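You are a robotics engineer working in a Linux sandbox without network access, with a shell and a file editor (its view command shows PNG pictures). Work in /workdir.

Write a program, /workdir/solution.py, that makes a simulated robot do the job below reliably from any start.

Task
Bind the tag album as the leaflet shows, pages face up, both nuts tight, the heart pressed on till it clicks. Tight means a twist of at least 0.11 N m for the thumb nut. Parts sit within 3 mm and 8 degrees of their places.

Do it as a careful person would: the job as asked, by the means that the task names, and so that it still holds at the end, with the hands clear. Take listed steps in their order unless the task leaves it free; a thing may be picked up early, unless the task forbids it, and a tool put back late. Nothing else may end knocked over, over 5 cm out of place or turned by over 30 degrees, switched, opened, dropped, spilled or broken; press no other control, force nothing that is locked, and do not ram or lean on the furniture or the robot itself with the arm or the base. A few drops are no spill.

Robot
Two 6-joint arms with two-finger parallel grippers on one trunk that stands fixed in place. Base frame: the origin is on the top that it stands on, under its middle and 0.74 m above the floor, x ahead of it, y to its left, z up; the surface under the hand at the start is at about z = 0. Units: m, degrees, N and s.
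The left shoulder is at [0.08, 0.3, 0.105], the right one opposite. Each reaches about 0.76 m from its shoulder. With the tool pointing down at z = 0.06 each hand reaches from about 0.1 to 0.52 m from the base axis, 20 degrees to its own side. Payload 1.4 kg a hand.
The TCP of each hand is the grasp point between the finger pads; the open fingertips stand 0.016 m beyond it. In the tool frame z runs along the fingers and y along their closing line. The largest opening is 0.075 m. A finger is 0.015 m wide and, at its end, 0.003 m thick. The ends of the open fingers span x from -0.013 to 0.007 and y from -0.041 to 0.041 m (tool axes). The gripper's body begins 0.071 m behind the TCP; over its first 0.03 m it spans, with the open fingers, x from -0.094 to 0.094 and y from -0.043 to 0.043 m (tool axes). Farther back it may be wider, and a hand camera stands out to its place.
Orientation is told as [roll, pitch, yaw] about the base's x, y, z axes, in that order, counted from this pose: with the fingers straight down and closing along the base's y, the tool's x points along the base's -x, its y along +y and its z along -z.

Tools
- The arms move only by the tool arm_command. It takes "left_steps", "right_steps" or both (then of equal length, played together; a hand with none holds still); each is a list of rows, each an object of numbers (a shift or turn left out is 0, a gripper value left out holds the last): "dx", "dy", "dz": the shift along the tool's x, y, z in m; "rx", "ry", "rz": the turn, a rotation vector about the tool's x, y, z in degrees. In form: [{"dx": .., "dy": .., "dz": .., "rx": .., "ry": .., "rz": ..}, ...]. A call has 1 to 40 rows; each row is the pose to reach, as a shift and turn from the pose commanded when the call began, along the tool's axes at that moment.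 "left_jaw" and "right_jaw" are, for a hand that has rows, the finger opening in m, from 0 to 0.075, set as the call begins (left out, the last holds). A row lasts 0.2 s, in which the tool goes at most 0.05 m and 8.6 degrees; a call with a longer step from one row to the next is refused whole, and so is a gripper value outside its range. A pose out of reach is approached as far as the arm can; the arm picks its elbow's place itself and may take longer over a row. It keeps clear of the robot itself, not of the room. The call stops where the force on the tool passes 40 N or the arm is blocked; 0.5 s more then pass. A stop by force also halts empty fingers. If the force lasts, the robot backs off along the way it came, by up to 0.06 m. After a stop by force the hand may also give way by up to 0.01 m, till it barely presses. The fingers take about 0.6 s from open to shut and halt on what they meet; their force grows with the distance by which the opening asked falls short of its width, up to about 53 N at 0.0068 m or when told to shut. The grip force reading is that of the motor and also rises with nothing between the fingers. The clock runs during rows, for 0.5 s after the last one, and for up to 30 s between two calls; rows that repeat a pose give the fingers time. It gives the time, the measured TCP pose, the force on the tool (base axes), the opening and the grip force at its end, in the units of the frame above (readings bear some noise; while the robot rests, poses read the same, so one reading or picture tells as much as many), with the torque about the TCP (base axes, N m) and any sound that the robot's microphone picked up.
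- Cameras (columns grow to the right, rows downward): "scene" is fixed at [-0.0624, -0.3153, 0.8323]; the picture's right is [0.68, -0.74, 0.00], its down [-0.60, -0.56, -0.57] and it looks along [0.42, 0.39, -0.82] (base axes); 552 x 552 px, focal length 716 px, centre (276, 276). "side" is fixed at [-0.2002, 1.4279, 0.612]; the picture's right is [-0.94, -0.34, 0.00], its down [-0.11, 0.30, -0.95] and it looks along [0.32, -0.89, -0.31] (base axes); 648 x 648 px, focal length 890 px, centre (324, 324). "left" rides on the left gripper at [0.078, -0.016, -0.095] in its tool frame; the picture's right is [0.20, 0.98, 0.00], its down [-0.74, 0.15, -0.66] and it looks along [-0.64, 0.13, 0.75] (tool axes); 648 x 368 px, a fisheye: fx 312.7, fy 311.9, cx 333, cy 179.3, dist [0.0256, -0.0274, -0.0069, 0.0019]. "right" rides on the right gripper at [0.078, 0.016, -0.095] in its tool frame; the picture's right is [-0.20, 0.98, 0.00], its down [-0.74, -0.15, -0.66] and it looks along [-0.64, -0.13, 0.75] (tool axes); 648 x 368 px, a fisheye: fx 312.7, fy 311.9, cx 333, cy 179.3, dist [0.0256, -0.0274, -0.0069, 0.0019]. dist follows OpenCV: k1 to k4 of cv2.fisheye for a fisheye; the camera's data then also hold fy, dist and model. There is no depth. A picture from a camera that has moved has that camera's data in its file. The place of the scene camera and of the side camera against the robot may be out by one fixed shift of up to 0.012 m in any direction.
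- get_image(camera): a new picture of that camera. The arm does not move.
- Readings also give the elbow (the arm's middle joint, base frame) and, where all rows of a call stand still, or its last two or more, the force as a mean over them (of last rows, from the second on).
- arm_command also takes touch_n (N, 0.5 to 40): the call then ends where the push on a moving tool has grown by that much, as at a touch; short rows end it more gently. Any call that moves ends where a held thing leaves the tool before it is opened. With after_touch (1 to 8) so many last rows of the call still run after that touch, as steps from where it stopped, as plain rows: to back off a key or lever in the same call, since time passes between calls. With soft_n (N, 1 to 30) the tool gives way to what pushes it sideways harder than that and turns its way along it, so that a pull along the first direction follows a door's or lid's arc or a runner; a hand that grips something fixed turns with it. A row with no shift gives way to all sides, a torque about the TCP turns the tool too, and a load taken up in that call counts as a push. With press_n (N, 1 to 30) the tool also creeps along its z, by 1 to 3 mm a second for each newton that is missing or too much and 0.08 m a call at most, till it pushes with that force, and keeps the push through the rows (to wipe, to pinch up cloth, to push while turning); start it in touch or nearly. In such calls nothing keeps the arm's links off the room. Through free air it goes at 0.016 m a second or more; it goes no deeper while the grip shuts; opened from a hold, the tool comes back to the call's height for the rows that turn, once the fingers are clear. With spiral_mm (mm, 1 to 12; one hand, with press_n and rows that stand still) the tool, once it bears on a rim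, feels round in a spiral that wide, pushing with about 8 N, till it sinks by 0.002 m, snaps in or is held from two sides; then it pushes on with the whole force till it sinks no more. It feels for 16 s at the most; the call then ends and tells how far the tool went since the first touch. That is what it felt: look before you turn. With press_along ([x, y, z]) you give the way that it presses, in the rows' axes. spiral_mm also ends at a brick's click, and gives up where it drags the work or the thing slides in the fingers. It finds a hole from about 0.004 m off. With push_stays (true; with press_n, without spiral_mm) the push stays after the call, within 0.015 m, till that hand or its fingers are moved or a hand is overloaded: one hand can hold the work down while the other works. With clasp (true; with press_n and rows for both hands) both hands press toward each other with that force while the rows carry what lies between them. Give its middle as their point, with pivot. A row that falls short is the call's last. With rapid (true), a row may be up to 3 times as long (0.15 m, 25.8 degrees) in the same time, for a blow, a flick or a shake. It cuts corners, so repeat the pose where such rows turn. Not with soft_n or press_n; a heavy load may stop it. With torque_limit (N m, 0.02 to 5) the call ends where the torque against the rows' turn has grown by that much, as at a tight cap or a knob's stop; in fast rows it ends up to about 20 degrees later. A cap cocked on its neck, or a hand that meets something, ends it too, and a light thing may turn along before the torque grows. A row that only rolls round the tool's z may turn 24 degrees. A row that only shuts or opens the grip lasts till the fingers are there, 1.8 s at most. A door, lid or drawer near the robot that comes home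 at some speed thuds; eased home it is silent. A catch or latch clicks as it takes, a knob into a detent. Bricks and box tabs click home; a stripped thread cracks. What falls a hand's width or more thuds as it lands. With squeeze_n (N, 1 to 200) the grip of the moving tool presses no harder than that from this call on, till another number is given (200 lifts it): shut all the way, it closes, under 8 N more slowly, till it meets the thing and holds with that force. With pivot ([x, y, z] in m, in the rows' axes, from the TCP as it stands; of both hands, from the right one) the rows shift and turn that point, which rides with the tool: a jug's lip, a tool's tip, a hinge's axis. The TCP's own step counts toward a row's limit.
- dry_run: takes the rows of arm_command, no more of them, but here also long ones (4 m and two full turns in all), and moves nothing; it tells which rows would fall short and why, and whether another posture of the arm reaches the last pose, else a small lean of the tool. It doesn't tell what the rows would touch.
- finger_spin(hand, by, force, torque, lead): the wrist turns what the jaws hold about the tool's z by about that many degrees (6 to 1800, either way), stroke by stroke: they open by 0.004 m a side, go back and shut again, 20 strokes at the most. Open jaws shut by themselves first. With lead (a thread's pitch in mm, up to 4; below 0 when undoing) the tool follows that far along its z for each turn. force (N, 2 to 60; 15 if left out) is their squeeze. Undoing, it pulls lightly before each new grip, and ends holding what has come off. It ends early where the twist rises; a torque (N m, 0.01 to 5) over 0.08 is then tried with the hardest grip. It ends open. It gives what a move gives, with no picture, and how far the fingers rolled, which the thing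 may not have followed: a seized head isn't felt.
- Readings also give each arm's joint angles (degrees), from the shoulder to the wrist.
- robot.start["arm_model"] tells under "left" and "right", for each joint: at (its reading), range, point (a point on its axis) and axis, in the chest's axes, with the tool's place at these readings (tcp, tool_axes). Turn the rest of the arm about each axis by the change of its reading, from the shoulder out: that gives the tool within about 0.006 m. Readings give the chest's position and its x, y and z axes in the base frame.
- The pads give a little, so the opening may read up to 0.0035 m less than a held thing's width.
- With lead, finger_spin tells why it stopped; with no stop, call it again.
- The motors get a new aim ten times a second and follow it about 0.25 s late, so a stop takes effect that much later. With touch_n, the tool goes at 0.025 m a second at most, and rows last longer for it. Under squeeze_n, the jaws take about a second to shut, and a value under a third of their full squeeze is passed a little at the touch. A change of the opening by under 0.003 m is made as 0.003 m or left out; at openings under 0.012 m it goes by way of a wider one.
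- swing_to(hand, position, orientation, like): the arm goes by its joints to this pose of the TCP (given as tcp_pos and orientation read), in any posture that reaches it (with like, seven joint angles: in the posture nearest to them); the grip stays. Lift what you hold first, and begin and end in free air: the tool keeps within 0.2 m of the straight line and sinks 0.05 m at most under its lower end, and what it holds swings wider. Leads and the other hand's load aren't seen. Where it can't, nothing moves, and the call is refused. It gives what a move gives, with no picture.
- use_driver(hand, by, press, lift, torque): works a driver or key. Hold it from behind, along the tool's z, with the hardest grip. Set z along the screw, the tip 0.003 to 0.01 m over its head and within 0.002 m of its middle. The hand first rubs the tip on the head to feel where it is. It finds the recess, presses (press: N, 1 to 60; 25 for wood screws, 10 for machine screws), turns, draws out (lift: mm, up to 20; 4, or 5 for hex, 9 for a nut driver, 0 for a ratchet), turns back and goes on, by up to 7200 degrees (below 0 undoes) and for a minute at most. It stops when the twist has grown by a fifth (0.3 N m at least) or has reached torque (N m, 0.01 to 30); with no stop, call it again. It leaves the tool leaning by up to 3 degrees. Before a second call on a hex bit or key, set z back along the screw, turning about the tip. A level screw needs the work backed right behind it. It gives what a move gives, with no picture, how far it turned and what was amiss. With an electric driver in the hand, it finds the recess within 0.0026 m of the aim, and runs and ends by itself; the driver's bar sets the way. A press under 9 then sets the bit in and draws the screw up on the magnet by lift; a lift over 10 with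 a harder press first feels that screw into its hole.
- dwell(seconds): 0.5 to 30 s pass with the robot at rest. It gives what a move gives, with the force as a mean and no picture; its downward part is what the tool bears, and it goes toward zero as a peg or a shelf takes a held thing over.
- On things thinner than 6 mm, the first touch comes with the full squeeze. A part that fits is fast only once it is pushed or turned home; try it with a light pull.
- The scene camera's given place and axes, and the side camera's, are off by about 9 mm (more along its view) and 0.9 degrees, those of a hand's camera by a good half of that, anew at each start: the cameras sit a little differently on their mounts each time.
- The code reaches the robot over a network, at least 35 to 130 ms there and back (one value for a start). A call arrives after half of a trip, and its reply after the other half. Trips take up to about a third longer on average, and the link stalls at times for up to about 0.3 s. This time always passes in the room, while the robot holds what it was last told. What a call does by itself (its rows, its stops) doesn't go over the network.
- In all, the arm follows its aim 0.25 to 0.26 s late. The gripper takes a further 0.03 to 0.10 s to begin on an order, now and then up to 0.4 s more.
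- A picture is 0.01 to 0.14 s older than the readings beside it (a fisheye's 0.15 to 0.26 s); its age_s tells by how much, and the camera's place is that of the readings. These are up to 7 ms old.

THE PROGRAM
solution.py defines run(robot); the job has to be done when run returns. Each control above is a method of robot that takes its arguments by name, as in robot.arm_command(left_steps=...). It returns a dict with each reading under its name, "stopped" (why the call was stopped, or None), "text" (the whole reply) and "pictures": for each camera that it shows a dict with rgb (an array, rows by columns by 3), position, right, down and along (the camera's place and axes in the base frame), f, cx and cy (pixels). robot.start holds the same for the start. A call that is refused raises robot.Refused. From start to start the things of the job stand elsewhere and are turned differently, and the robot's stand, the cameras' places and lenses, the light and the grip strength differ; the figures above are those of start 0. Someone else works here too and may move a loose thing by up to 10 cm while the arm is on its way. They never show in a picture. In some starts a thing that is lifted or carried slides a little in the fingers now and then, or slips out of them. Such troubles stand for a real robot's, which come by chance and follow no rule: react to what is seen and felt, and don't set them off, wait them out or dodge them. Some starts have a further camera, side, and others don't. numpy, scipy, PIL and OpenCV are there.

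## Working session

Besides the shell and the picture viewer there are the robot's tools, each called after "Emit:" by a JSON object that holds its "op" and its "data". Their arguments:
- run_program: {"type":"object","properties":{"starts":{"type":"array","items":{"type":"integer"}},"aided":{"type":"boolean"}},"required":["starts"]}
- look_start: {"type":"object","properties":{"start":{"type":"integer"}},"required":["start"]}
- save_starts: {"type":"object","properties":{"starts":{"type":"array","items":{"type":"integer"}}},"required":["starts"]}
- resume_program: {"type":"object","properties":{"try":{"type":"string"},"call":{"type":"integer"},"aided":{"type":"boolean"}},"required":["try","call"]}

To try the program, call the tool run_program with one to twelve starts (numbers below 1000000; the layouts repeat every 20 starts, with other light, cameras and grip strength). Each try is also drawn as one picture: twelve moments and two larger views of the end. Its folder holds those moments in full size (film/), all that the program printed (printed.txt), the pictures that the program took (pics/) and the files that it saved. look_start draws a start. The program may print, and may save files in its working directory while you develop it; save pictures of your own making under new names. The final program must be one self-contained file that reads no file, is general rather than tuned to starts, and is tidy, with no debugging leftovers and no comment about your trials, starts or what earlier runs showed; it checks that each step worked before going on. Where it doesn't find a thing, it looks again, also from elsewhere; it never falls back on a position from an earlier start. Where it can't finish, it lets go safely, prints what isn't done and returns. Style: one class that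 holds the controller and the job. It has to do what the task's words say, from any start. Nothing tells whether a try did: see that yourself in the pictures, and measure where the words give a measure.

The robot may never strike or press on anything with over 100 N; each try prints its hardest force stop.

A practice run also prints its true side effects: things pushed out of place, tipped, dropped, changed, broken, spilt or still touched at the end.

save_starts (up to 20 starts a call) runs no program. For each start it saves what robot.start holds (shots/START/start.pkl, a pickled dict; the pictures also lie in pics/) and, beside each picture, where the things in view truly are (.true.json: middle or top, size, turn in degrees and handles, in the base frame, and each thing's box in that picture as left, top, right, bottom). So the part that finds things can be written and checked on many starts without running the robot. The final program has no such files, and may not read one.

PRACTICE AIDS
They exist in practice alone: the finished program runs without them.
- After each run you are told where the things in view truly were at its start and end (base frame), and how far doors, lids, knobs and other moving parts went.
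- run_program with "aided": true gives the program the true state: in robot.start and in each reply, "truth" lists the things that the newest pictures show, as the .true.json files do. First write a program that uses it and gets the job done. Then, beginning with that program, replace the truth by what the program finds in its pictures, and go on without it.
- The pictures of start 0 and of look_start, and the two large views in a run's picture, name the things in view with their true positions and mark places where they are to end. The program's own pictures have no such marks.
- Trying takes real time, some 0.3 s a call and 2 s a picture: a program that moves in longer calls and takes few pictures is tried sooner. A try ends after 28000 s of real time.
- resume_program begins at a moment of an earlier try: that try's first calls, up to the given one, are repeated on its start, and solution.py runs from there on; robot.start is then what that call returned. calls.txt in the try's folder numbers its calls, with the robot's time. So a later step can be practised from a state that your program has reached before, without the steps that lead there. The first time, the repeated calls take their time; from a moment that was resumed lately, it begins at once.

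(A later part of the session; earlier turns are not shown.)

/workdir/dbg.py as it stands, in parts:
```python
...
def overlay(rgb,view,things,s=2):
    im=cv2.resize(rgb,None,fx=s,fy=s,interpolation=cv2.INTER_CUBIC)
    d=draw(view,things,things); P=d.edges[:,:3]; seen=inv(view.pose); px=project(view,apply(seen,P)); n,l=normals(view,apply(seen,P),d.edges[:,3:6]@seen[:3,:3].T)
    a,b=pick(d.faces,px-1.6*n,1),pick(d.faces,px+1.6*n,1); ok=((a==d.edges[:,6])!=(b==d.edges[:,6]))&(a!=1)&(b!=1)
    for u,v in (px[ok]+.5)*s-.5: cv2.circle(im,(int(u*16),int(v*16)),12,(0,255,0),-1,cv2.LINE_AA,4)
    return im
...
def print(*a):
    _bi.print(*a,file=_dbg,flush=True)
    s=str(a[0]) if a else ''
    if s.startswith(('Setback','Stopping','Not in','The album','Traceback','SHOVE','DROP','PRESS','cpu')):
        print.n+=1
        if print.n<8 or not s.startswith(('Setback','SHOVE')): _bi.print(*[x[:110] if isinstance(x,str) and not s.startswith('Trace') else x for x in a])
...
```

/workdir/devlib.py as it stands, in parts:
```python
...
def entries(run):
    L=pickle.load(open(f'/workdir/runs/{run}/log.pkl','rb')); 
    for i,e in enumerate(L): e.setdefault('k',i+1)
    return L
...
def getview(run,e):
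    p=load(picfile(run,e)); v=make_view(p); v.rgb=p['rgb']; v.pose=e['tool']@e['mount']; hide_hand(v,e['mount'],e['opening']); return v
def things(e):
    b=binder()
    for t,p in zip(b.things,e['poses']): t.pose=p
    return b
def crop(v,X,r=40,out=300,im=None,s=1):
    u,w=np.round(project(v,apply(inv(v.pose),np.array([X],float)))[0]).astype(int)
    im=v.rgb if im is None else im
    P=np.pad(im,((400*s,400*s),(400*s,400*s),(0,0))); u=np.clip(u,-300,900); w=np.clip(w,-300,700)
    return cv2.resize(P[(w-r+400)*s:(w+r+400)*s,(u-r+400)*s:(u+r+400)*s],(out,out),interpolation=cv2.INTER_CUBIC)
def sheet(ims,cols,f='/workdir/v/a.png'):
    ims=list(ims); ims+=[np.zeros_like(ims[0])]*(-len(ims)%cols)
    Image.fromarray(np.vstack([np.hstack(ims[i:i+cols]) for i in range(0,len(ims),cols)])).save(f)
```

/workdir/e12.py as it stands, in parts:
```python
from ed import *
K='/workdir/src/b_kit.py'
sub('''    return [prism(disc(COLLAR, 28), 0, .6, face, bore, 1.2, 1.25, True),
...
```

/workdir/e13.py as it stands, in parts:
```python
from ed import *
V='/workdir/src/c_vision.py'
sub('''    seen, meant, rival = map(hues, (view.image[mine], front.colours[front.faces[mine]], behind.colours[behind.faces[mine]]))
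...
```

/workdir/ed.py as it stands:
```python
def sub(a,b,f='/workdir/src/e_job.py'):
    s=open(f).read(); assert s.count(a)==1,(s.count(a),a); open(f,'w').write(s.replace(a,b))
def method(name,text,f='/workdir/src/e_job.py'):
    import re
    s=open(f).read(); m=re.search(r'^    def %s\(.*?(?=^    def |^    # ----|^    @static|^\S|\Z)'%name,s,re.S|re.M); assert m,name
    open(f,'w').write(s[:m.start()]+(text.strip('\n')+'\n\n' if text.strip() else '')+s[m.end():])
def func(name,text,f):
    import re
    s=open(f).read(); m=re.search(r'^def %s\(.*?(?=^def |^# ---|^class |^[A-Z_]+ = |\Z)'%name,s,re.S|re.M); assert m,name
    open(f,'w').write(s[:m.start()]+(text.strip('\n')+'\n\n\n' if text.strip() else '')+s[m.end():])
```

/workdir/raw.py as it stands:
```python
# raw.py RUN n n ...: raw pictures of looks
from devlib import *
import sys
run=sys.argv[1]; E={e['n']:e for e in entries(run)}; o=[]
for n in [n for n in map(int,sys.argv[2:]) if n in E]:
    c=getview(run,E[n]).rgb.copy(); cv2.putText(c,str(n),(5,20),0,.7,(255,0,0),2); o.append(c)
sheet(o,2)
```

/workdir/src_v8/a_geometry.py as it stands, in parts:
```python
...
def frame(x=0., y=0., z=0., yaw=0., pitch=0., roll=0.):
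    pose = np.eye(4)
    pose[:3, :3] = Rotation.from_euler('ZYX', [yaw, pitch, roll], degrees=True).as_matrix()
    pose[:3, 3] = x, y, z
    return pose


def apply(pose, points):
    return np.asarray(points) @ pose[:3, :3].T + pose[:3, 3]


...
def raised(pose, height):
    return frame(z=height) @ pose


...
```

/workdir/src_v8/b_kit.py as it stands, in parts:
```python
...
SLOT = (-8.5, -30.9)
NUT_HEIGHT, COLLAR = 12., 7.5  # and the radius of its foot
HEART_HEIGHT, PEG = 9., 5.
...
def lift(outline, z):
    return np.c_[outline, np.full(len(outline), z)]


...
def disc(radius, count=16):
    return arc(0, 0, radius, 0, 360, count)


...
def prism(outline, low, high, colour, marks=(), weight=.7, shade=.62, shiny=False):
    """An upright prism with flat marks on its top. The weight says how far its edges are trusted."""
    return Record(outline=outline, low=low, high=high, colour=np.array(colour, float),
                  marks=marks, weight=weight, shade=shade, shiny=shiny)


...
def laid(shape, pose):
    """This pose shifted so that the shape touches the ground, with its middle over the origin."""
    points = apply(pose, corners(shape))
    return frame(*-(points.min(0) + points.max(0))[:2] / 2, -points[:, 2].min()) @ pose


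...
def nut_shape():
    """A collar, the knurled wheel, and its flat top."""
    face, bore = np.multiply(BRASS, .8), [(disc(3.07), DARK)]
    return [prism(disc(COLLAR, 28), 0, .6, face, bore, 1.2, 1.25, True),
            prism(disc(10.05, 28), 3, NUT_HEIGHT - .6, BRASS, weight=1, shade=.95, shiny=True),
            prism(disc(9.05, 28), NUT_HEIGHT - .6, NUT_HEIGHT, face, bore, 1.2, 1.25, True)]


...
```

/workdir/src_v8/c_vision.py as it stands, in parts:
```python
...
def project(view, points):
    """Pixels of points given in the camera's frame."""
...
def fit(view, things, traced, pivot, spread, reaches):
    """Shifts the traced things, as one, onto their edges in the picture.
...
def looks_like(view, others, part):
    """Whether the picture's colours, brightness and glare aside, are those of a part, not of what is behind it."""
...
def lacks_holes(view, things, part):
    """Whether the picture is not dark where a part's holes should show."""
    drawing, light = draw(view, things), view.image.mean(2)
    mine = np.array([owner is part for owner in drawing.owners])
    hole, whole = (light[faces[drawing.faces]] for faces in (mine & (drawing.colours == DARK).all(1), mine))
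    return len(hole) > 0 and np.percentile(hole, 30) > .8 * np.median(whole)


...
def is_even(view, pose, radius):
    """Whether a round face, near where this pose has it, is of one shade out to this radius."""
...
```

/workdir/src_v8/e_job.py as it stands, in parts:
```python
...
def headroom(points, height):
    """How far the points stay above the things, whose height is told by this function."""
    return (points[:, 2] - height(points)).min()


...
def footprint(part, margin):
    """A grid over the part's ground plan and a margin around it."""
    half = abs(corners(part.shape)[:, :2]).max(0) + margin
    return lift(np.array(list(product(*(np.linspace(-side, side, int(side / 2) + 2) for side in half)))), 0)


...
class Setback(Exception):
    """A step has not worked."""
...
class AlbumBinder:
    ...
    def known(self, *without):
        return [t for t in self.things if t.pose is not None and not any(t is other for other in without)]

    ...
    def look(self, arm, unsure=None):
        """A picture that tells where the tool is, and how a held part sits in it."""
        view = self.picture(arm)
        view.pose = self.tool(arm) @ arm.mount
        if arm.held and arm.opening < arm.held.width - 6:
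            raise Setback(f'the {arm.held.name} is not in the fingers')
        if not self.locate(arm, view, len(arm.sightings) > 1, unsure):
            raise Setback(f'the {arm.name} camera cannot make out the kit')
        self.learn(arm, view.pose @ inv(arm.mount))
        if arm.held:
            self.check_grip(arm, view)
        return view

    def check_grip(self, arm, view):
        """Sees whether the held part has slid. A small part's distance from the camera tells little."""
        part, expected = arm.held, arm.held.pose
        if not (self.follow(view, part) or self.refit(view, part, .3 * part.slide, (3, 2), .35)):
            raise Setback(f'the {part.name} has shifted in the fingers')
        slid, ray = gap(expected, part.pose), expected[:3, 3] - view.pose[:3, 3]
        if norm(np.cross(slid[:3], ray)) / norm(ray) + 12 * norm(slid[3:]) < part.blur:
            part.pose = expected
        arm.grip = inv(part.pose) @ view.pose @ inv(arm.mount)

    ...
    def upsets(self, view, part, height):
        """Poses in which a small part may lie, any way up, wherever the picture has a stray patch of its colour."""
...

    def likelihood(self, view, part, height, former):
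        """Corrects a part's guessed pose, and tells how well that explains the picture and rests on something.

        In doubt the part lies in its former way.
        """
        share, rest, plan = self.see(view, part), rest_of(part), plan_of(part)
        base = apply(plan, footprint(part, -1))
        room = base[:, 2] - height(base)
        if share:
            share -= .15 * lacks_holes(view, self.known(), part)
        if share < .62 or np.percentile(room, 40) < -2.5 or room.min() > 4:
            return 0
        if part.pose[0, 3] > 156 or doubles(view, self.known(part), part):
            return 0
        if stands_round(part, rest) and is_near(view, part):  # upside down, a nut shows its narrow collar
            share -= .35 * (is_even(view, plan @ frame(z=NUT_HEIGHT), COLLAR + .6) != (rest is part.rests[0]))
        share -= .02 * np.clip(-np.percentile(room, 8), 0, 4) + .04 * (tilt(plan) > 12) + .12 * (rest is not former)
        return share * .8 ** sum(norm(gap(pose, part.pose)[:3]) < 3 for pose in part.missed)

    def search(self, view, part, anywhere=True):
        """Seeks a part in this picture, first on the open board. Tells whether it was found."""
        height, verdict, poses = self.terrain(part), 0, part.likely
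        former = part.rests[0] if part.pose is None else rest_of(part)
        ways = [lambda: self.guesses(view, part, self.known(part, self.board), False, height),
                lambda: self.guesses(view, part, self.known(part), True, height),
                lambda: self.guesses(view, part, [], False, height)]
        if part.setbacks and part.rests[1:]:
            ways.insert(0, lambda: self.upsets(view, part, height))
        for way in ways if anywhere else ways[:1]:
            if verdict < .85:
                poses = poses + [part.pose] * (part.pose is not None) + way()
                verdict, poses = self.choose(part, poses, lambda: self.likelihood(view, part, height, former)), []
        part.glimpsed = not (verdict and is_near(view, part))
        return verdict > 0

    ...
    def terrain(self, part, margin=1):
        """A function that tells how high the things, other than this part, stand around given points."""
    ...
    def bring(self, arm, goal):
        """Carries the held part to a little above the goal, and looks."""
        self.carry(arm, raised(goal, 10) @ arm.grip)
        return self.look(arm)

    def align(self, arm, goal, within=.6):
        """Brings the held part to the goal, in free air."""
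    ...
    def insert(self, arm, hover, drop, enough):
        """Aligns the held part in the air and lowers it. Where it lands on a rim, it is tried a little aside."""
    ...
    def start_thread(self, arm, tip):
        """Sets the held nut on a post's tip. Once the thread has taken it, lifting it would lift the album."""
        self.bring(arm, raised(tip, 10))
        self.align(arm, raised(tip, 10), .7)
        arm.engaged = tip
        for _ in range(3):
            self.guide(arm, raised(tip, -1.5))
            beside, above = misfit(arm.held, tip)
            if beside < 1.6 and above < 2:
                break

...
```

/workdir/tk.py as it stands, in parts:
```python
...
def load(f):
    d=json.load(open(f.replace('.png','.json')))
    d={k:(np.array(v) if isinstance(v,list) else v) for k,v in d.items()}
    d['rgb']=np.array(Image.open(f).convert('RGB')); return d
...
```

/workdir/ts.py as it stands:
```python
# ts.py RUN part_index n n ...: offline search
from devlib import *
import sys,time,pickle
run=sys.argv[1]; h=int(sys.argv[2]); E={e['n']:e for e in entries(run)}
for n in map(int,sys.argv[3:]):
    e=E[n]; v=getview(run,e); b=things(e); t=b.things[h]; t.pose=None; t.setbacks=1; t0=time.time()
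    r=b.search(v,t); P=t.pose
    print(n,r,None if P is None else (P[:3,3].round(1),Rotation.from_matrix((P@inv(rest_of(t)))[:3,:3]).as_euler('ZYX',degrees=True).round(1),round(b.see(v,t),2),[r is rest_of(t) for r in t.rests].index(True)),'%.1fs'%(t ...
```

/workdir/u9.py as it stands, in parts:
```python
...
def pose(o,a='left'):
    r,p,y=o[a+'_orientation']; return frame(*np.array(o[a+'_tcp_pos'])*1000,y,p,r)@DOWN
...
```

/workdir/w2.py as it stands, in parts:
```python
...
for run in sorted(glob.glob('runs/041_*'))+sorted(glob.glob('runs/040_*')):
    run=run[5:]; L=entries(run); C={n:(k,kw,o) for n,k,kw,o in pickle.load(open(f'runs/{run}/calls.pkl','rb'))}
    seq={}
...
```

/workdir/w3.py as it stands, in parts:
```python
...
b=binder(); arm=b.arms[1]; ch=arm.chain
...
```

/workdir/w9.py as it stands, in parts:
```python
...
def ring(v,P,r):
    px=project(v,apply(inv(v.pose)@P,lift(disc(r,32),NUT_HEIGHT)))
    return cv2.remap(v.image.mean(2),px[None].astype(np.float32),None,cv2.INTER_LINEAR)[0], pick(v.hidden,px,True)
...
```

```bash
cd /workdir; cat > y1.py <<'EOF'
from ed import *
func('is_even','''
def collar_sign(view, top):
    """How much more plainly a nut's upper face, near this pose, ends at its collar's radius than at its wheel's."""
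    light, shifts, rims = np.log(view.image + 10), np.array(list(product(np.arange(-3, 3.1, .5), repeat=2))), []
    for radius in (COLLAR, NUT_FACE):
        rings = (lift((shifts[:, None] + disc(radius + step, 32)).reshape(-1, 2), 0) for step in (-.7, .7))
        pixels = (project(view, apply(inv(view.pose) @ top, ring)).reshape(-1, 32, 2) for ring in rings)
        inner, outer = (cv2.remap(light, ring.astype(np.float32), None, cv2.INTER_LINEAR) for ring in pixels)
        rims.append(np.percentile(norm(outer - inner, axis=2), 25, axis=1).max() + .02)
    return rims[0] / rims[1]
''','/workdir/src/c_vision.py')
K='/workdir/src/b_kit.py'
sub("NUT_HEIGHT, COLLAR = 12., 7.5  # and the radius of its foot","NUT_HEIGHT, COLLAR, NUT_FACE = 12., 7.5, 9.05  # and the radii of its foot and of its top",K)
sub("prism(disc(9.05, 28), NUT_HEIGHT - .6","prism(disc(NUT_FACE, 28), NUT_HEIGHT - .6",K)
sub("""            share -= .35 * (is_even(view, plan @ frame(z=NUT_HEIGHT), COLLAR + .6) != (rest is part.rests[0]))
""","""            share -= .35 * ((collar_sign(view, plan @ frame(z=NUT_HEIGHT)) < .6) != (rest is part.rests[0]))
""")
sub("""        self.bring(arm, raised(tip, 10))
        self.align(arm, raised(tip, 10), .7)
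""","""        view, nut = self.bring(arm, raised(tip, 10)), arm.held
        if collar_sign(view, nut.pose @ frame(z=NUT_HEIGHT)) > .45:
            nut.pose, arm.grip, arm.source = nut.pose @ nut.rests[1], inv(nut.rests[1]) @ arm.grip, arm.source @ nut.rests[1]
            raise Setback('the thumb nut is upside down')
        self.align(arm, raised(tip, 10), .7)
""")
EOF
python y1.py; ./mk.sh; cat lib.py | head -20; grep -n "" runs/054_start55/debug.txt | sed -n '/== thumb nut/,$p' | cut -c1-170 | tail -90
```

```text
1782 solution.py
# dev loader
import glob
exec(''.join(open(f).read() for f in sorted(glob.glob('/workdir/src/[a-z]_*.py'))))
81:== thumb nut call 441 t 1139
82:  search 444 thumb nut (array([-15.  ,  95.18,   0.  ]), 0, 0, 'rest', 0)
83:TAKE 453 thumb nut left 36 [ 0.  0. 20.] [-150.    0.    0.] ()
84:DROP 466 thumb nut 36 46 [-28.57  43.9   71.43]
85:Setback: dropped on purpose [466].
86:  search 468 thumb nut (array([-35.28,  47.46,  36.89]), 0, 0, 'rest', 0)
87:  search 470 thumb nut (array([-35.21,  47.67,  36.82]), 0, 0, 'rest', 0)
88:TAKE 479 thumb nut left 36 [-0.  0. 20.] [-150.    0.    0.] ()
89:  search 490 thumb nut (array([-35.73,  47.58,  37.65]), 0, 3, 'rest', 0)
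90:  stroke 594 left 31 z 32.5 free 0.07 [0.19 0.21]
91:  stroke 603 left 31 z 32.2 free 0.07 [0.16 0.16 0.22]
92:== thumb nut call 607 t 1563
93:  search 610 thumb nut (array([ 148.56, -146.45,    0.  ]), 0, 0, 'rest', 0)
94:TAKE 621 thumb nut right 36 [-4.9  2.8 20.8] [-30. -24.   0.] ()
95:LAYBY 628 thumb nut [  75. -115.    0.] 0.0
96:TAKE 634 thumb nut right 36 [ 0.  0. 20.] [-60.   0.   0.] ()
97:DROP 645 thumb nut 45 47 [-15.2  -40.84  76.97]
98:Setback: dropped on purpose [645].
99:  search 647 thumb nut (array([-13.23, -44.03,  35.93]), 0, 35, 'rest', 0)
100:  search 649 thumb nut (array([  0.27, -30.43,   5.82]), 0, 19, 'rest', 0)
101:TAKE 660 thumb nut right 36 [-2.9 -0.  20.8] [  0. -12.   0.] ()
102:  search 662 thumb nut None
103:Setback: the thumb nut is not where it was seen [662].
104:  search 665 thumb nut None
105:  search 668 thumb nut (array([ -7.6 , -44.93,  36.3 ]), 0, 0, 'rest', 0)
106:  search 671 thumb nut (array([-13.08, -41.87,  41.08]), 115, 0, 'rest', 2)
107:TAKE 673 thumb nut right 36 [-11.9   0.   14.2] [  0. -59.  -0.] ()
108:  search 675 thumb nut None
109:Setback: the thumb nut is not where it was seen [675].
110:  search 677 thumb nut (array([  8.84, -33.81,   0.  ]), 0, 0, 'rest', 0)
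111:  search 679 thumb nut None
112:  search 682 thumb nut (array([ -8.54, -45.69,  36.3 ]), 0, 1, 'rest', 0)
113:TAKE 691 thumb nut right 36 [ 0. -0. 20.] [-60.   0.   0.] ()
114:  search 693 thumb nut (array([ -5.29, -64.26,   5.78]), 0, 0, 'rest', 0)
115:Setback: the thumb nut is not where it was seen [693].
116:  search 695 thumb nut (array([  4.25, -31.18,   5.15]), 0, 22, 'rest', 0)
117:TAKE 736 thumb nut left 36 [-0.  0. 20.] [ 0.  0. -0.] ()
118:  search 738 thumb nut (array([ -8.95, -45.84,  33.48]), -1, 20, 'rest', 0)
119:Setback: the thumb nut is not where it was seen [738].
120:TAKE 748 thumb nut right 36 [-0.  0. 20.] [-30.   0.   0.] ()
121:  search 750 thumb nut None
122:Setback: the thumb nut is not where it was seen [750].
123:  search 752 thumb nut (array([-13.15, -42.56,  41.43]), 142, 3, 'rest', 2)
124:  search 754 thumb nut None
125:  search 757 thumb nut (array([ 14.46, -74.32,  10.05]), 99, 0, 'rest', 2)
126:Setback: the thumb nut is not where it was seen [757].
127:  search 760 thumb nut None
128:  search 763 thumb nut (array([ 27.93, -67.39,  10.05]), -44, 0, 'rest', 2)
129:TAKE 768 thumb nut right 36 [-12.5   0.    7. ] [180.  90.   0.] ()
130:  search 770 thumb nut (array([-13.22, -66.07,   4.6 ]), -5, 26, 'rest', 0)
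131:Setback: the thumb nut is not where it was seen [770].
132:TAKE 780 thumb nut right 36 [ 0.  0. 20.] [-60.   0.   0.] ()
133:  search 782 thumb nut (array([-13.18, -42.39,  41.47]), 144, 3, 'rest', 2)
134:Setback: the thumb nut is not where it was seen [782].
135:TAKE 787 thumb nut right 36 [-12.5  -0.    7. ] [180.  90.   0.] ()
136:  search 792 thumb nut (array([-13.4 , -43.51,  41.24]), -25, 2, 'rest', 2)
137:LAYBY 795 thumb nut [ 45.   -79.    10.05] -89.99999999999999
138:TAKE 801 thumb nut right 36 [-11.9   0.   14.2] [  0. -59.   0.] ()
139:  search 804 thumb nut (array([ 44.4 , -85.08,   0.  ]), 0, 0, 'rest', 0)
140:Setback: the thumb nut is not where it was seen [804].
141:  search 808 thumb nut (array([ 47.48, -84.29,   0.  ]), 0, 0, 'rest', 0)
142:TAKE 817 thumb nut right 36 [-0.  0. 20.] [-30.   0.   0.] ()
143:  search 819 thumb nut (array([ 44.89, -90.2 ,  10.05]), -89, 0, 'rest', 2)
144:Setback: the thumb nut is not where it was seen [819].
145:TAKE 823 thumb nut left 36 [-11.1  -0.   17.2] [180.  43.   0.] ()
146:Setback: the left camera cannot make out the kit [828].
147:Stopping: the thumb nut could not be put in its place [828].
148:Not in place: thumb nut, heart.
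149:cpu 279.509323729 t 2138.6
```

```bash
cd /workdir; cat > x7.py <<'EOF'
# x7.py RUN word n... : crops around the true thing nearest the last
from devlib import *
import sys
run,word=sys.argv[1:3]; C={n:(k,kw,o) for n,k,kw,o in pickle.load(open(f'runs/{run}/calls.pkl','rb'))}
B=[np.array(t['centre'][:2])*1000 for n in C for t in C[n][2].get('truth') or [] if 'board' in t['name']][0]
E={e['n']:e for e in entries(run)}; o=[]
for n in map(int,sys.argv[3:]):
    e=E[n]; v=getview(run,e); T=[(np.array(t['centre'])*1000-np.r_[B,10.5],t) for t in C[n][2]['truth'] if word in t['name']]
    T=[x for x in T if x[0][1]<10] or T
    print(n,[(c.round(1),t['tilt'],t['yaw'],round(norm(c-v.pose[:3,3]))) for c,t in T])
    if T:
        c=crop(v,T[0][0],50,240).copy(); cv2.putText(c,str(n),(3,14),0,.5,(255,0,0),1); o.append(c)
sheet(o,5)
EOF
python x7.py 054_start55 nut 647 649 662 665 668 671 675 677 679 682 693 695 738 750 752 754 757 760 763 770 782 804 808 819 828
```

```text
647 [(array([-11. , -45. ,  40.5]), 38, 133.0, 212)]
649 [(array([-11. , -45. ,  40.5]), 38, 133.0, 212)]
662 [(array([ -9. , -46. ,  40.5]), 90, 51.0, 130)]
665 [(array([ -9. , -46. ,  40.5]), 90, 51.0, 202)]
668 [(array([ -9. , -46. ,  40.5]), 90, 51.0, 288)]
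671 [(array([ -9. , -46. ,  40.5]), 90, 51.0, 210)]
675 [(array([ -9. , -46. ,  40.5]), 90, 51.0, 159)]
677 [(array([ -9. , -46. ,  40.5]), 90, 51.0, 209)]
679 [(array([ -9. , -46. ,  40.5]), 90, 51.0, 201)]
682 [(array([ -9. , -46. ,  40.5]), 90, 51.0, 251)]
693 [(array([ -9. , -46. ,  40.5]), 90, 51.0, 156)]
695 [(array([ -9. , -46. ,  40.5]), 90, 51.0, 218)]
738 [(array([-10. , -45. ,  40.5]), 85, 77.0, 140)]
750 [(array([ -9. , -46. ,  40.5]), 90, 56.0, 156)]
752 [(array([ -9. , -46. ,  40.5]), 90, 56.0, 208)]
754 [(array([ -9. , -46. ,  40.5]), 90, 56.0, 211)]
757 [(array([ -9. , -46. ,  40.5]), 90, 56.0, 251)]
760 [(array([ -9. , -46. ,  40.5]), 90, 56.0, 217)]
763 [(array([ -9. , -46. ,  40.5]), 90, 56.0, 253)]
770 [(array([ -9. , -46. ,  40.5]), 90, 56.0, 121)]
782 [(array([ -9. , -46. ,  40.5]), 90, 56.0, 128)]
804 [(array([ 45. , -84. ,   9.5]), 90, 1.0, 160)]
808 [(array([ 45. , -84. ,   9.5]), 90, 1.0, 240)]
819 [(array([ 45. , -84. ,   9.5]), 90, 1.0, 151)]
828 [(array([ 45. , -84. ,   9.5]), 90, 1.0, 148)]
```

View /workdir/v/a.png

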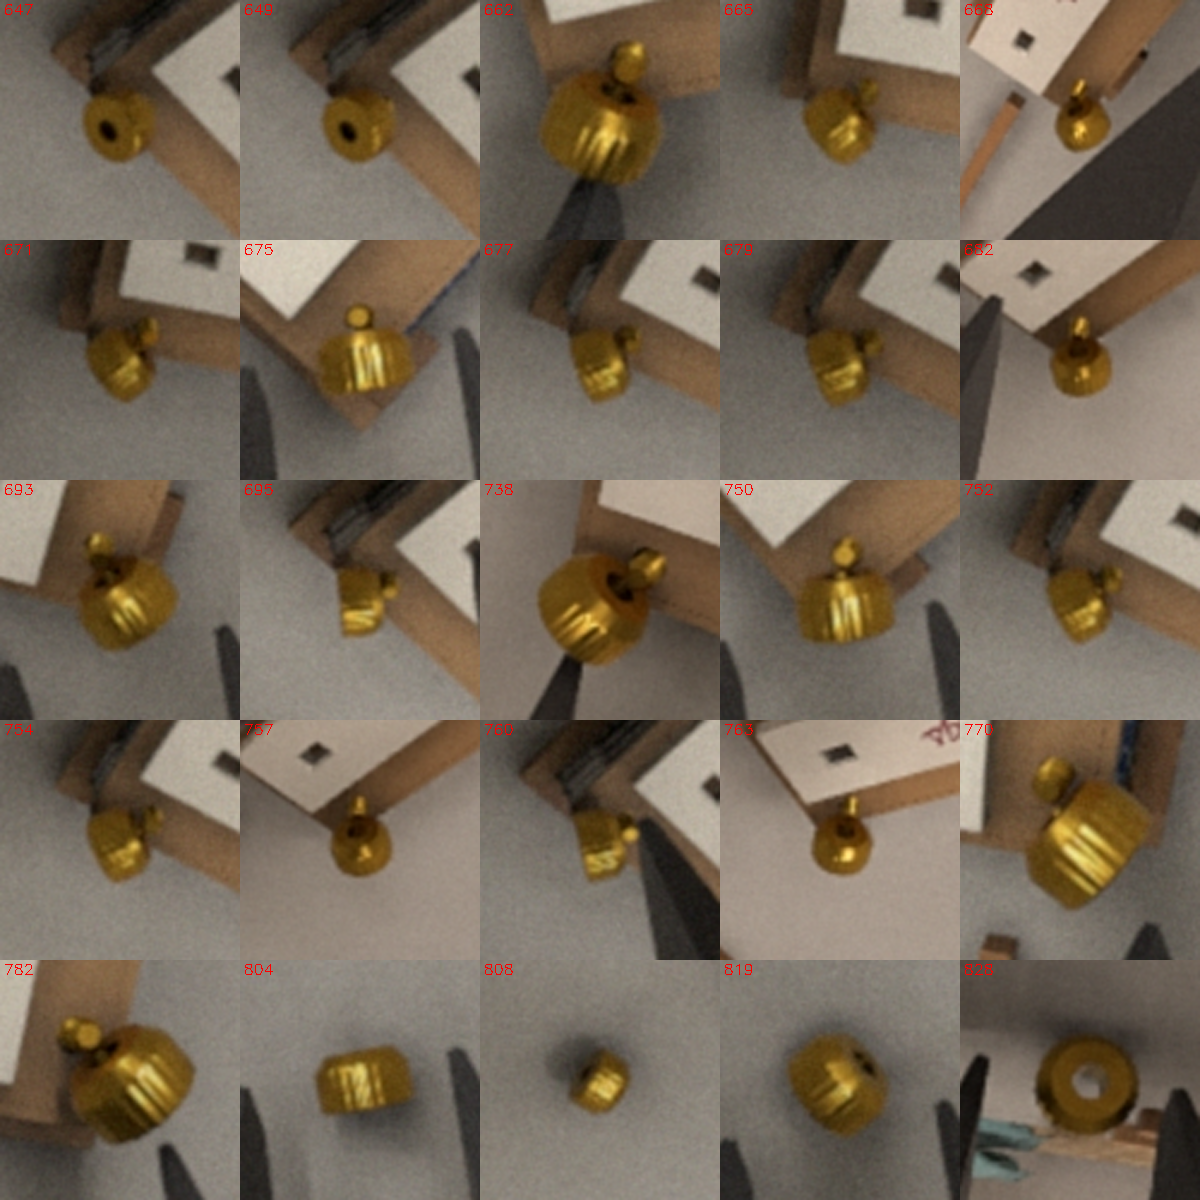

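```bash
cd /workdir; for d in runs/04[0148]_* runs/051_*; do f=$d/debug.txt; [ -f $f ] || f=$d/printed.txt; echo "$(basename $d): $(grep -h '^Setback' $f | sed -e 's/Setback: the //' -e 's/ \[.*//' -e 's/ is not in the fingers/ DROP/' -e 's/ has shifted in the fingers/ SHIFT/' | cut -c1-28 | uniq | head -7 | tr '\n' ';')"; done
```

```text
040_start20: 
040_start23: 
040_start25: thumb nut has come off its p;thumb nut is out of reach;thumb nut has come off its p;thumb nut is not where it wa;
040_start26: pink page does not come to r;right arm was stopped: stopp;fingers have not closed on t;spine strip is not where it ;fingers have not closed on t;spine strip is not where it ;fingers have not closed on t;
040_start28: heart is out of reach;heart is not where it was se;
040_start29: heart has not clicked home;
041_start25: left arm was stopped: stoppe;
041_start26: heart is out of reach;Setback: a place is out of r;
041_start30: thumb nut is not where it wa;
041_start31: Setback: a place is out of r;left arm was stopped: stoppe;
041_start32: 
041_start33: front cover does not go into;front cover catches on the p;thumb nut is not where it wa;
041_start34: Setback: a place is out of r;right arm was stopped: stopp;Setback: a place is out of r;
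041_start36: thumb nut is not where it wa;
044_start21: left arm was stopped: stoppe;thumb nut is not where it wa;fingers have not closed on t;
044_start22: left arm was stopped: stoppe;heart is not where it was se;
044_start24: 
044_start27: 
044_start35: front cover catches on the p;
044_start37: 
044_start38: 
044_start39: 
044_start46: heart is out of reach;heart is not where it was se;
044_start51: spine strip catches on the p;
044_start53: right arm was stopped: stopp;
044_start54: 
048_start21: 
048_start22: left arm was stopped: stoppe;
048_start40: thumb nut is not where it wa;left camera cannot make out ;
048_start41: 
048_start42: left arm was stopped: stoppe;
048_start43: 
048_start44: 
048_start45: blue page is out of reach;
048_start47: blue page does not come to r;spine strip SHIFT;
048_start48: 
048_start49: blue page is out of reach;
048_start50: 
051_start45: left camera cannot make out ;left arm was stopped: stoppe;thumb nut is not where it wa;
051_start49: 
051_start52: right arm was stopped: stopp;
051_start55: left arm was stopped: stoppe;green page is out of reach;left arm was stopped: stoppe;spine strip does not lie fla;right arm was stopped: stopp;front cover is out of reach;
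051_start57: 
051_start59: left arm was stopped: stoppe;
051_start61: left arm was stopped: stoppe;right arm was stopped: stopp;fingers have not closed on t;left arm was stopped: stoppe;
051_start62: left arm was stopped: stoppe;
051_start64: left arm was stopped: stoppe;
051_start66: left arm was stopped: stoppe;heart is out of reach;fingers have not closed on t;heart is out of reach;
051_start67: left arm was stopped: stoppe;
051_start71: left arm was stopped: stoppe;
```

```bash
cd /workdir; for d in runs/04[0148]_* runs/051_*; do f=$d/debug.txt; [ -f $f ] || f=$d/printed.txt; python - $d $f <<'EOF'
import sys,re,pickle
d,f=sys.argv[1:]; cur=None; L=open(f).read().split('\n')
for i,l in enumerate(L):
    if l.startswith('== '): cur=l[3:].split(' call')[0]
    if l.startswith('Setback') and ('was stopped' in l or 'not in the fingers' in l):
        s=[x for x in L[i+1:i+6] if x.startswith('  search')]
        prev=[x for x in L[:i] if x.startswith('TAKE')]
        n=re.search(r'\[(\d+)\]',l)
        print(d[5:],cur,'|',l[32:75],'| since take',int(n[1])-int(prev[-1].split()[1]) if n and prev else '','|',re.sub(r'\s+',' ',s[0][9:]) [:90] if s else '')
EOF
done
```

```text
040_start26 spine strip | ed: stopped in row 20 (right hand): the hel | since take 12 | 296 spine strip None
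041_start25 blue page | d: stopped in row 4 (left hand): the held t | since take 7 | 142 blue page (array([-95.33, 199.35, 8. ]), -1, 0)
041_start31 thumb nut | d: stopped in row 3 (left hand): the held t | since take 122 | 607 heart (array([ 34. , -174.65, 5.35]), -61, 0)
041_start34 front cover | ed: stopped in row 4 (right hand): the held | since take 10 | 320 front cover (array([ 96.24, -194.54, 8. ]), -3, 0)
044_start21 thumb nut | d: stopped in row 12 (left hand): the held  | since take 12 | 270 thumb nut (array([ 55.54, 111.43, 0. ]), 0, 0)
044_start22 front cover | d: stopped in row 15 (left hand): the held  | since take 8 | 223 front cover (array([ 21.96, -64.61, 13.03]), -6, 11)
044_start22 thumb nut | d: stopped in row 8 (left hand): the held t | since take 10 | 267 thumb nut (array([100.15, 54.12, 0. ]), 0, 0)
044_start53 front cover | ed: stopped in row 6 (right hand): the held | since take 6 | 253 front cover (array([ 92.31, -196.7 , 8. ]), 0, 0)
048_start22 pink page | d: stopped in row 11 (left hand): the held  | since take 6 | 163 pink page (array([101.33, 198.63, 8. ]), 0, 0, 'rest', 0)
048_start42 green page | d: stopped in row 6 (left hand): the held t | since take 6 | 46 green page (array([ 3.74, 199.48, 8. ]), 0, 0, 'rest', 0)
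051_start45 spine strip | d: stopped in row 3 (left hand): the held t | since take 6 | 482 spine strip (array([ -64.99, -254.51, 8. ]), -90, 0, 'rest', 0)
051_start52 front cover | ed: stopped in row 22 (right hand): the hel | since take 8 | 220 front cover (array([-28.44, -5.19, 34.95]), 1, 16, 'rest', 0)
051_start52 front cover | ed: stopped in row 4 (right hand): the held | since take 6 | 238 front cover None
051_start52 front cover | ed: stopped in row 6 (right hand): the held | since take 6 | 260 front cover (array([-22.75, -4.34, 35.45]), 4, 18, 'rest', 0)
051_start55 green page | d: stopped in row 5 (left hand): the held t | since take 8 | 67 green page (array([ 4.52, 197.04, 8. ]), 0, 0, 'rest', 0)
051_start55 green page | d: stopped in row 17 (left hand): the held  | since take 8 | 81 green page (array([-28.82, 10.51, 27.21]), 0, 45, 'rest', 0)
051_start55 blue page | d: stopped in row 7 (left hand): the held t | since take 6 | 186 blue page (array([-95.33, 201.78, 8. ]), 0, 0, 'rest', 0)
051_start55 front cover | ed: stopped in row 17 (right hand): the hel | since take 8 | 360 front cover (array([ 7.68, -41.64, 19.07]), 1, 41, 'rest', 0)
051_start59 pink page | d: stopped in row 12 (left hand): the held  | since take 8 | 172 pink page (array([61.63, 99.19, 0. ]), 0, 0, 'rest', 0)
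051_start59 pink page | d: stopped in row 4 (left hand): the held t | since take 6 | 185 pink page (array([61.1 , 99.06, 0. ]), -1, 0, 'rest', 0)
051_start59 pink page | d: stopped in row 3 (left hand): the held t | since take 6 | 198 pink page (array([61.92, 98.86, 0. ]), -1, 0, 'rest', 0)
051_start59 pink page | d: stopped in row 4 (left hand): the held t | since take 6 | 211 pink page (array([62.73, 99.24, 0. ]), 0, 0, 'rest', 0)
051_start61 green page | d: stopped in row 15 (left hand): the held  | since take 8 | 49 green page (array([-29.59, 33.79, 26.44]), 3, 43, 'rest', 0)
051_start61 front cover | ed: stopped in row 12 (right hand): the hel | since take 8 | 241 front cover (array([ 57.5 , -108.51, 6.83]), -2, 14, 'rest', 0)
051_start61 thumb nut | d: stopped in row 7 (left hand): the held t | since take 8 | 295 thumb nut (array([113.72, 98.45, 0. ]), 0, 0, 'rest', 0)
051_start62 thumb nut | d: stopped in row 16 (left hand): the held  | since take 8 | 390 thumb nut (array([53.44, 54.65, 0. ]), 0, 0, 'rest', 0)
051_start64 pink page | d: stopped in row 11 (left hand): the held  | since take 8 | 241 pink page (array([ 74.26, 127.36, 4.84]), 1, 5, 'rest', 0)
051_start66 thumb nut | d: stopped in row 3 (left hand): the held t | since take 121 | 417 thumb nut (array([130.62, -61.28, 0. ]), 0, 0, 'rest', 0)
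051_start67 thumb nut | d: stopped in row 11 (left hand): the held  | since take 8 | 326 thumb nut (array([26.09, 41.54, 0. ]), 0, 0, 'rest', 0)
051_start71 spine strip | d: stopped in row 18 (left hand): the held  | since take 8 | 139 spine strip (array([-20.4 , -22.04, 34.24]), 11, 12, 'rest', 0)
```

```bash
cd /workdir; sed -n '/== front cover/,$p' runs/054_start26/debug.txt | cut -c1-150 | head -30; python - <<'EOF'
import pickle
C=pickle.load(open('/workdir/runs/054_start26/calls.pkl','rb'))
last=None
for n,k,kw,o in C:
    for t in o.get('truth') or []:
        if 'front' in t['name'] and (t['centre'],t['tilt'])!=last and n>300: print(n,t); last=(t['centre'],t['tilt'])
EOF
```

```text
== front cover call 514 t 1265
TAKE 516 front cover right 72 [  0. -20.  15.] [90.  0.  0.] ()
DROP 526 front cover 15 20 [-26.19 -28.5   67.14]
Setback: dropped on purpose [526].
  search 528 front cover None
  search 531 front cover None
  search 533 front cover None
  search 536 front cover None
  search 538 front cover None
  search 541 front cover None
  search 543 front cover None
  search 545 front cover None
  search 547 front cover (array([-21.65,  -0.77,  35.31]), -178, 8, 'rest', 0)
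  search 550 front cover None
  search 553 front cover None
Setback: the front cover is not where it was seen [553].
  search 555 front cover None
  search 557 front cover None
  search 559 front cover None
  search 562 front cover None
  search 564 front cover None
  search 567 front cover None
  search 569 front cover None
  search 571 front cover None
  search 573 front cover None
  search 576 front cover None
  search 578 front cover None
  search 580 front cover None
  search 582 front cover None
Setback: the front cover is nowhere to be seen [582].
301 {'name': 'album front cover', 'centre': [0.467, -0.225, 0.023], 'size': [0.112, 0.056, 0.009], 'yaw': -90.0, 'tilt': 0, 'foot_top_z': [0.019, 0.028]}
521 {'name': 'album front cover', 'centre': [0.467, -0.225, 0.024], 'size': [0.112, 0.056, 0.009], 'yaw': -90.0, 'tilt': 0, 'foot_top_z': [0.019, 0.028]}
522 {'name': 'album front cover', 'centre': [0.467, -0.225, 0.044], 'size': [0.112, 0.056, 0.009], 'yaw': -90.0, 'tilt': 0, 'foot_top_z': [0.039, 0.049]}
524 {'name': 'album front cover', 'centre': [0.365, -0.055, 0.063], 'size': [0.112, 0.056, 0.009], 'yaw': -90.0, 'tilt': 1, 'foot_top_z': [0.058, 0.068]}
525 {'name': 'album front cover', 'centre': [0.373, -0.054, 0.036], 'size': [0.112, 0.056, 0.009], 'yaw': -88.0, 'tilt': 53, 'foot_top_z': [0.011, 0.061]}
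```

```bash
cd /workdir; python raw.py 054_start26 528 531 533 536 547 550
```

```text
(no output)
```

View /workdir/v/a.png

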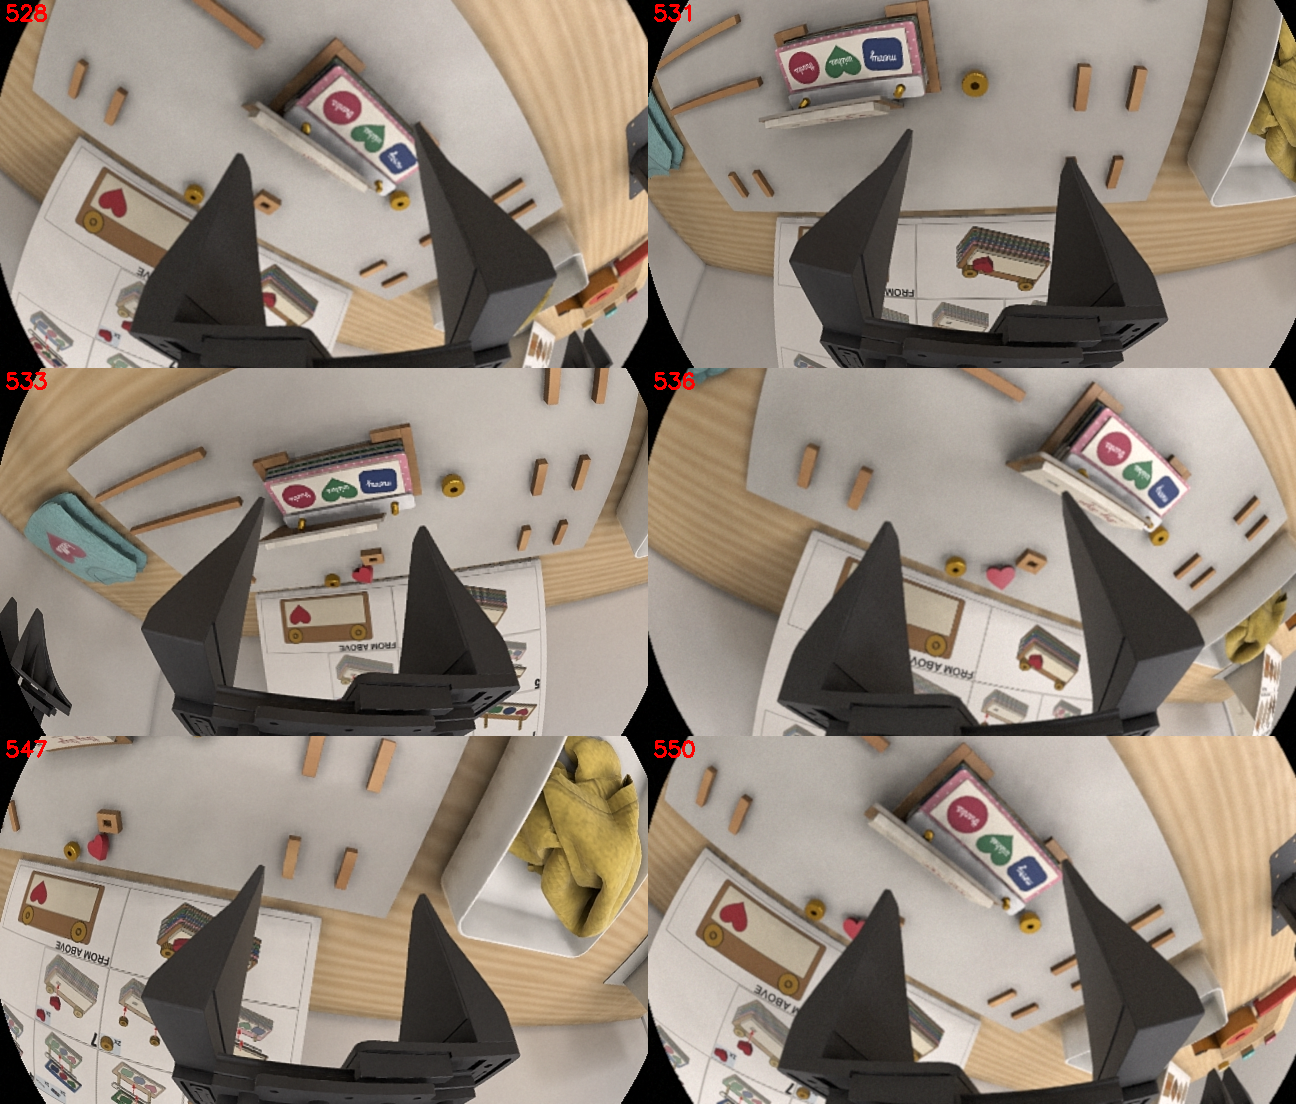

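```bash
cd /workdir; python raw.py 054_start26 538 541 543 545 553 555; python - <<'EOF'
import sys; sys.path.insert(0,'/workdir')
from devlib import *
for e in entries('054_start26'):
    if 527<e['n']<585: print(e['n'],e['arm'],(e['tool']@e['mount'])[:3,3].round())
EOF
```

```text
528 right [-111. -114.  216.]
531 left [-113.  105.  223.]
533 left [-202.   58.  200.]
536 right [ -63. -158.  216.]
538 right [ -86. -102.  204.]
541 left [-190.  176.  231.]
543 left [-170.   73.  187.]
545 left [-211.   45.  226.]
547 left [-52. 179. 226.]
550 right [-103.  -90.  215.]
553 left [-181.   62.  218.]
555 left [-154.  136.  229.]
557 left [-73. 189. 224.]
559 left [-102.  165.  203.]
562 right [-80. -94. 217.]
564 right [-146.  -19.  207.]
567 left [-162.  245.  230.]
569 left [-72. 218. 189.]
571 left [-151.   99.  227.]
573 left [-41. 266. 226.]
576 right [-193. -162.  217.]
578 right [-117.  -45.  195.]
580 right [-198.  -28.  217.]
582 right [ -32. -180.  215.]
584 right [ -80. -213.  218.]
```

View /workdir/v/a.png

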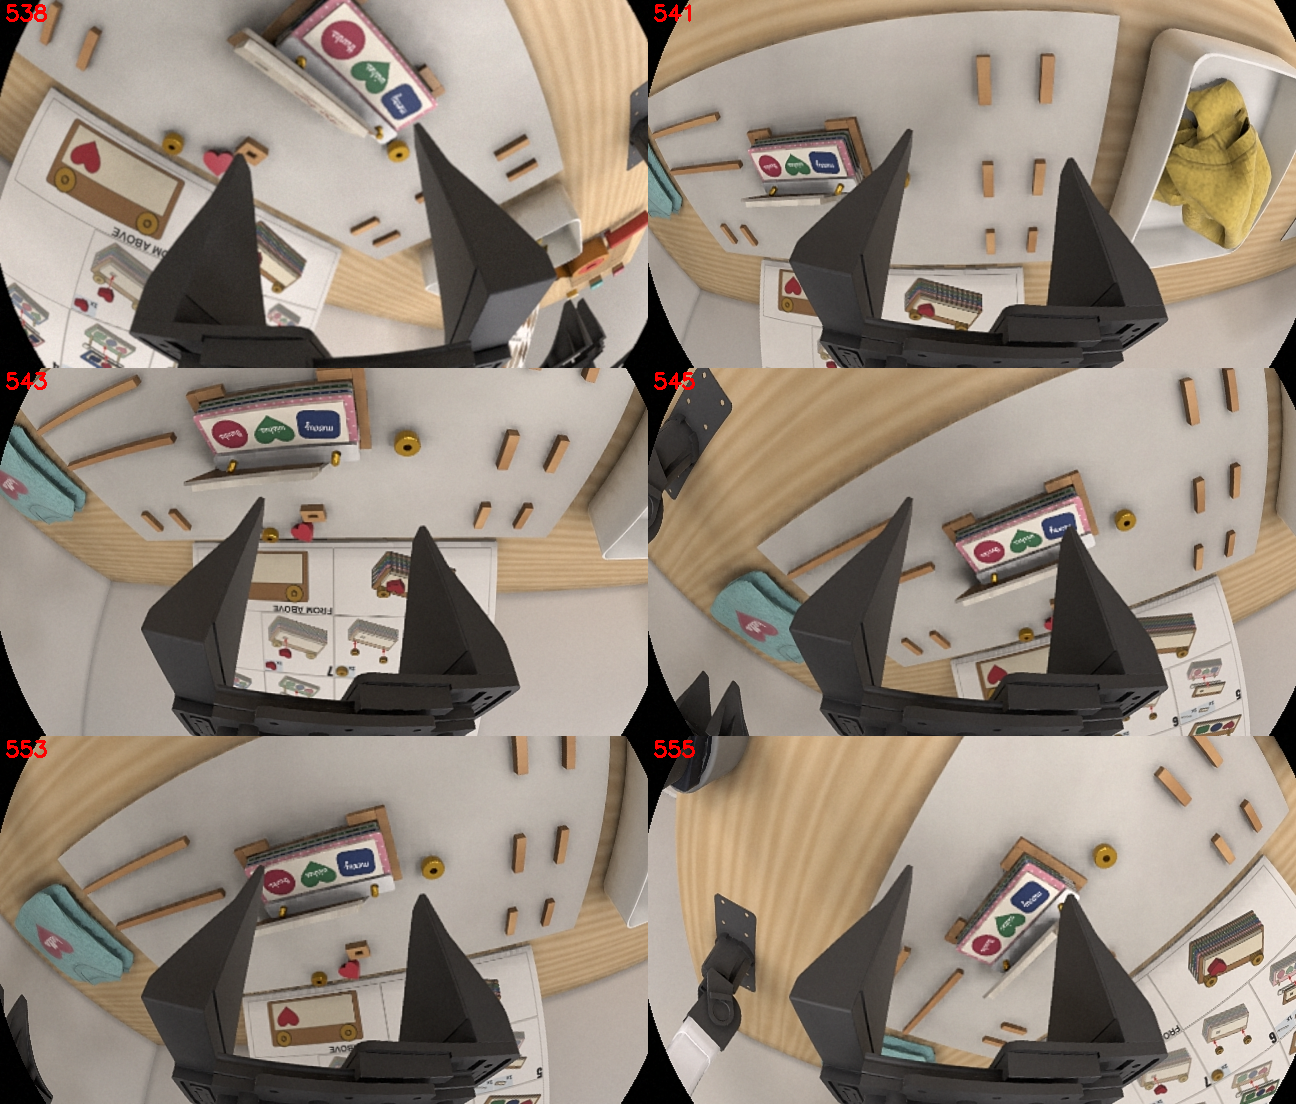

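```bash
cd /workdir; cat > y2.py <<'EOF'
from ed import *
sub("""    def likelihood(self""","""    def leanings(self, part, height):
        \"\"\"Poses in which a sheet stands on a long edge and leans on the album.\"\"\"
        patch, poses = footprint(part, 0), []
        for side, lean, y in product((1, -1), (38, 50, 62), range(-66, 67, 12)):
            rest = laid(part.shape, frame(pitch=side * lean))
            outward = (self.posts.pose @ frame(side * x, y) @ rest for x in range(20, 70))
            poses += islice((pose for pose in outward if headroom(apply(pose, patch), height) > -1), 1)
        return poses

    def likelihood(self""")
sub("""            ways.insert(0, lambda: self.upsets(view, part, height))
""","""            ways.insert(0, lambda: self.upsets(view, part, height))
        if part.setbacks and part.width > 50:
            ways.append(lambda: self.leanings(part, height))
""")
EOF
python y2.py; python ts.py 054_start26 12 528 531 533 536 538 541 543 545 547 550 553 555 557 559 562 564
```

```text
528 False None 10.6s
531 False None 10.7s
533 False None 10.5s
536 False None 10.7s
538 False None 10.5s
541 False None 10.5s
543 False None 10.5s
545 False None 11.2s
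547 True (array([-21.6,  -0.8,  35.3]), array([-178.2,    7.7,    0.4]), np.float64(0.83), 0) 2.9s
550 False None 10.7s
553 False None 10.6s
555 False None 10.8s
557 False None 10.7s
559 False None 9.8s
562 False None 10.1s
564 False None 10.3s
```

```bash
cd /workdir; cat > x8.py <<'EOF'
from devlib import *
import sys
run='054_start26'; E={e['n']:e for e in entries(run)}; o=[]
for n in (528,531,533,536,538,543,550,553):
    e=E[n]; v=getview(run,e); b=things(e); t=b.things[12]; H=b.terrain(t)
    P=frame(1,-24,25.5,2,53)@frame(z=-4.5); t.pose=P
    shift,agree,vis=fit(v,b.known(),[t],P,t.spread*[1,1,1,2,5,1],(10,6,3,2,2)); t.pose=shift@P
    base=apply(t.pose,footprint(t,-1)); room=base[:,2]-H(base)
    print(n,t.pose[:3,3],Rotation.from_matrix(t.pose[:3,:3]).as_euler('ZYX',degrees=True),agree,vis,looks_like(v,b.known(t),t),lacks_holes(v,b.known(),t),room.min(),np.percentile(room,[8,40]))
    o.append(crop(v,[1,-24,25],100,300,overlay(v.rgb,v,b.known(),2),2))
sheet(o,4)
print([p[:3,3].round(1) for p in b.leanings(t,H)][3::12])
EOF
python x8.py
```

```text
528 [ -5.58 -22.65  22.38] [ 0.43 47.59 -1.38] [22.62] [54.24] True True -6.51464103455384 [-2.02  6.25]
531 [ -3.34 -24.95  23.12] [ 2.2  43.26  0.35] [32.85] [57.43] True True -3.3778244446409715 [0.59 8.56]
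533 [ -2.94 -23.5   19.63] [ 2.46 47.82  0.46] [9.73] [16.43] True False -6.022796992028894 [-1.52  5.4 ]
536 [ -4.07 -22.52  25.37] [ 3.84 43.61  2.25] [22.31] [59.67] True True -2.496056255277928 [ 2.82 10.82]
538 [ -3.44 -23.78  23.27] [ 3.72 43.14  1.88] [22.22] [60.] True True -3.5610420093029944 [1.08 8.9 ]
543 [ -2.8  -24.76  21.78] [ 2.72 47.36  2.04] [6.14] [19.52] True False -4.249297631329213 [0.99 7.78]
550 [ -3.29 -25.27  22.96] [ 1.05 43.28 -0.72] [20.99] [59.16] True True -3.3590210598267873 [0.45 8.68]
553 [ -2.98 -23.67  21.95] [ 1.01 49.17 -0.34] [7.19] [15.83] True False -3.3481841234498155 [0.79 7.54]
[array([ 10.1, -30. ,  17.2]), array([ -0.1, -30. ,  21.4]), array([ -5.3, -30. ,  24.7]), array([-72.5, -30. ,  17.2]), array([-66.6, -30. ,  21.4]), array([-62.8, -30. ,  24.7])]
```

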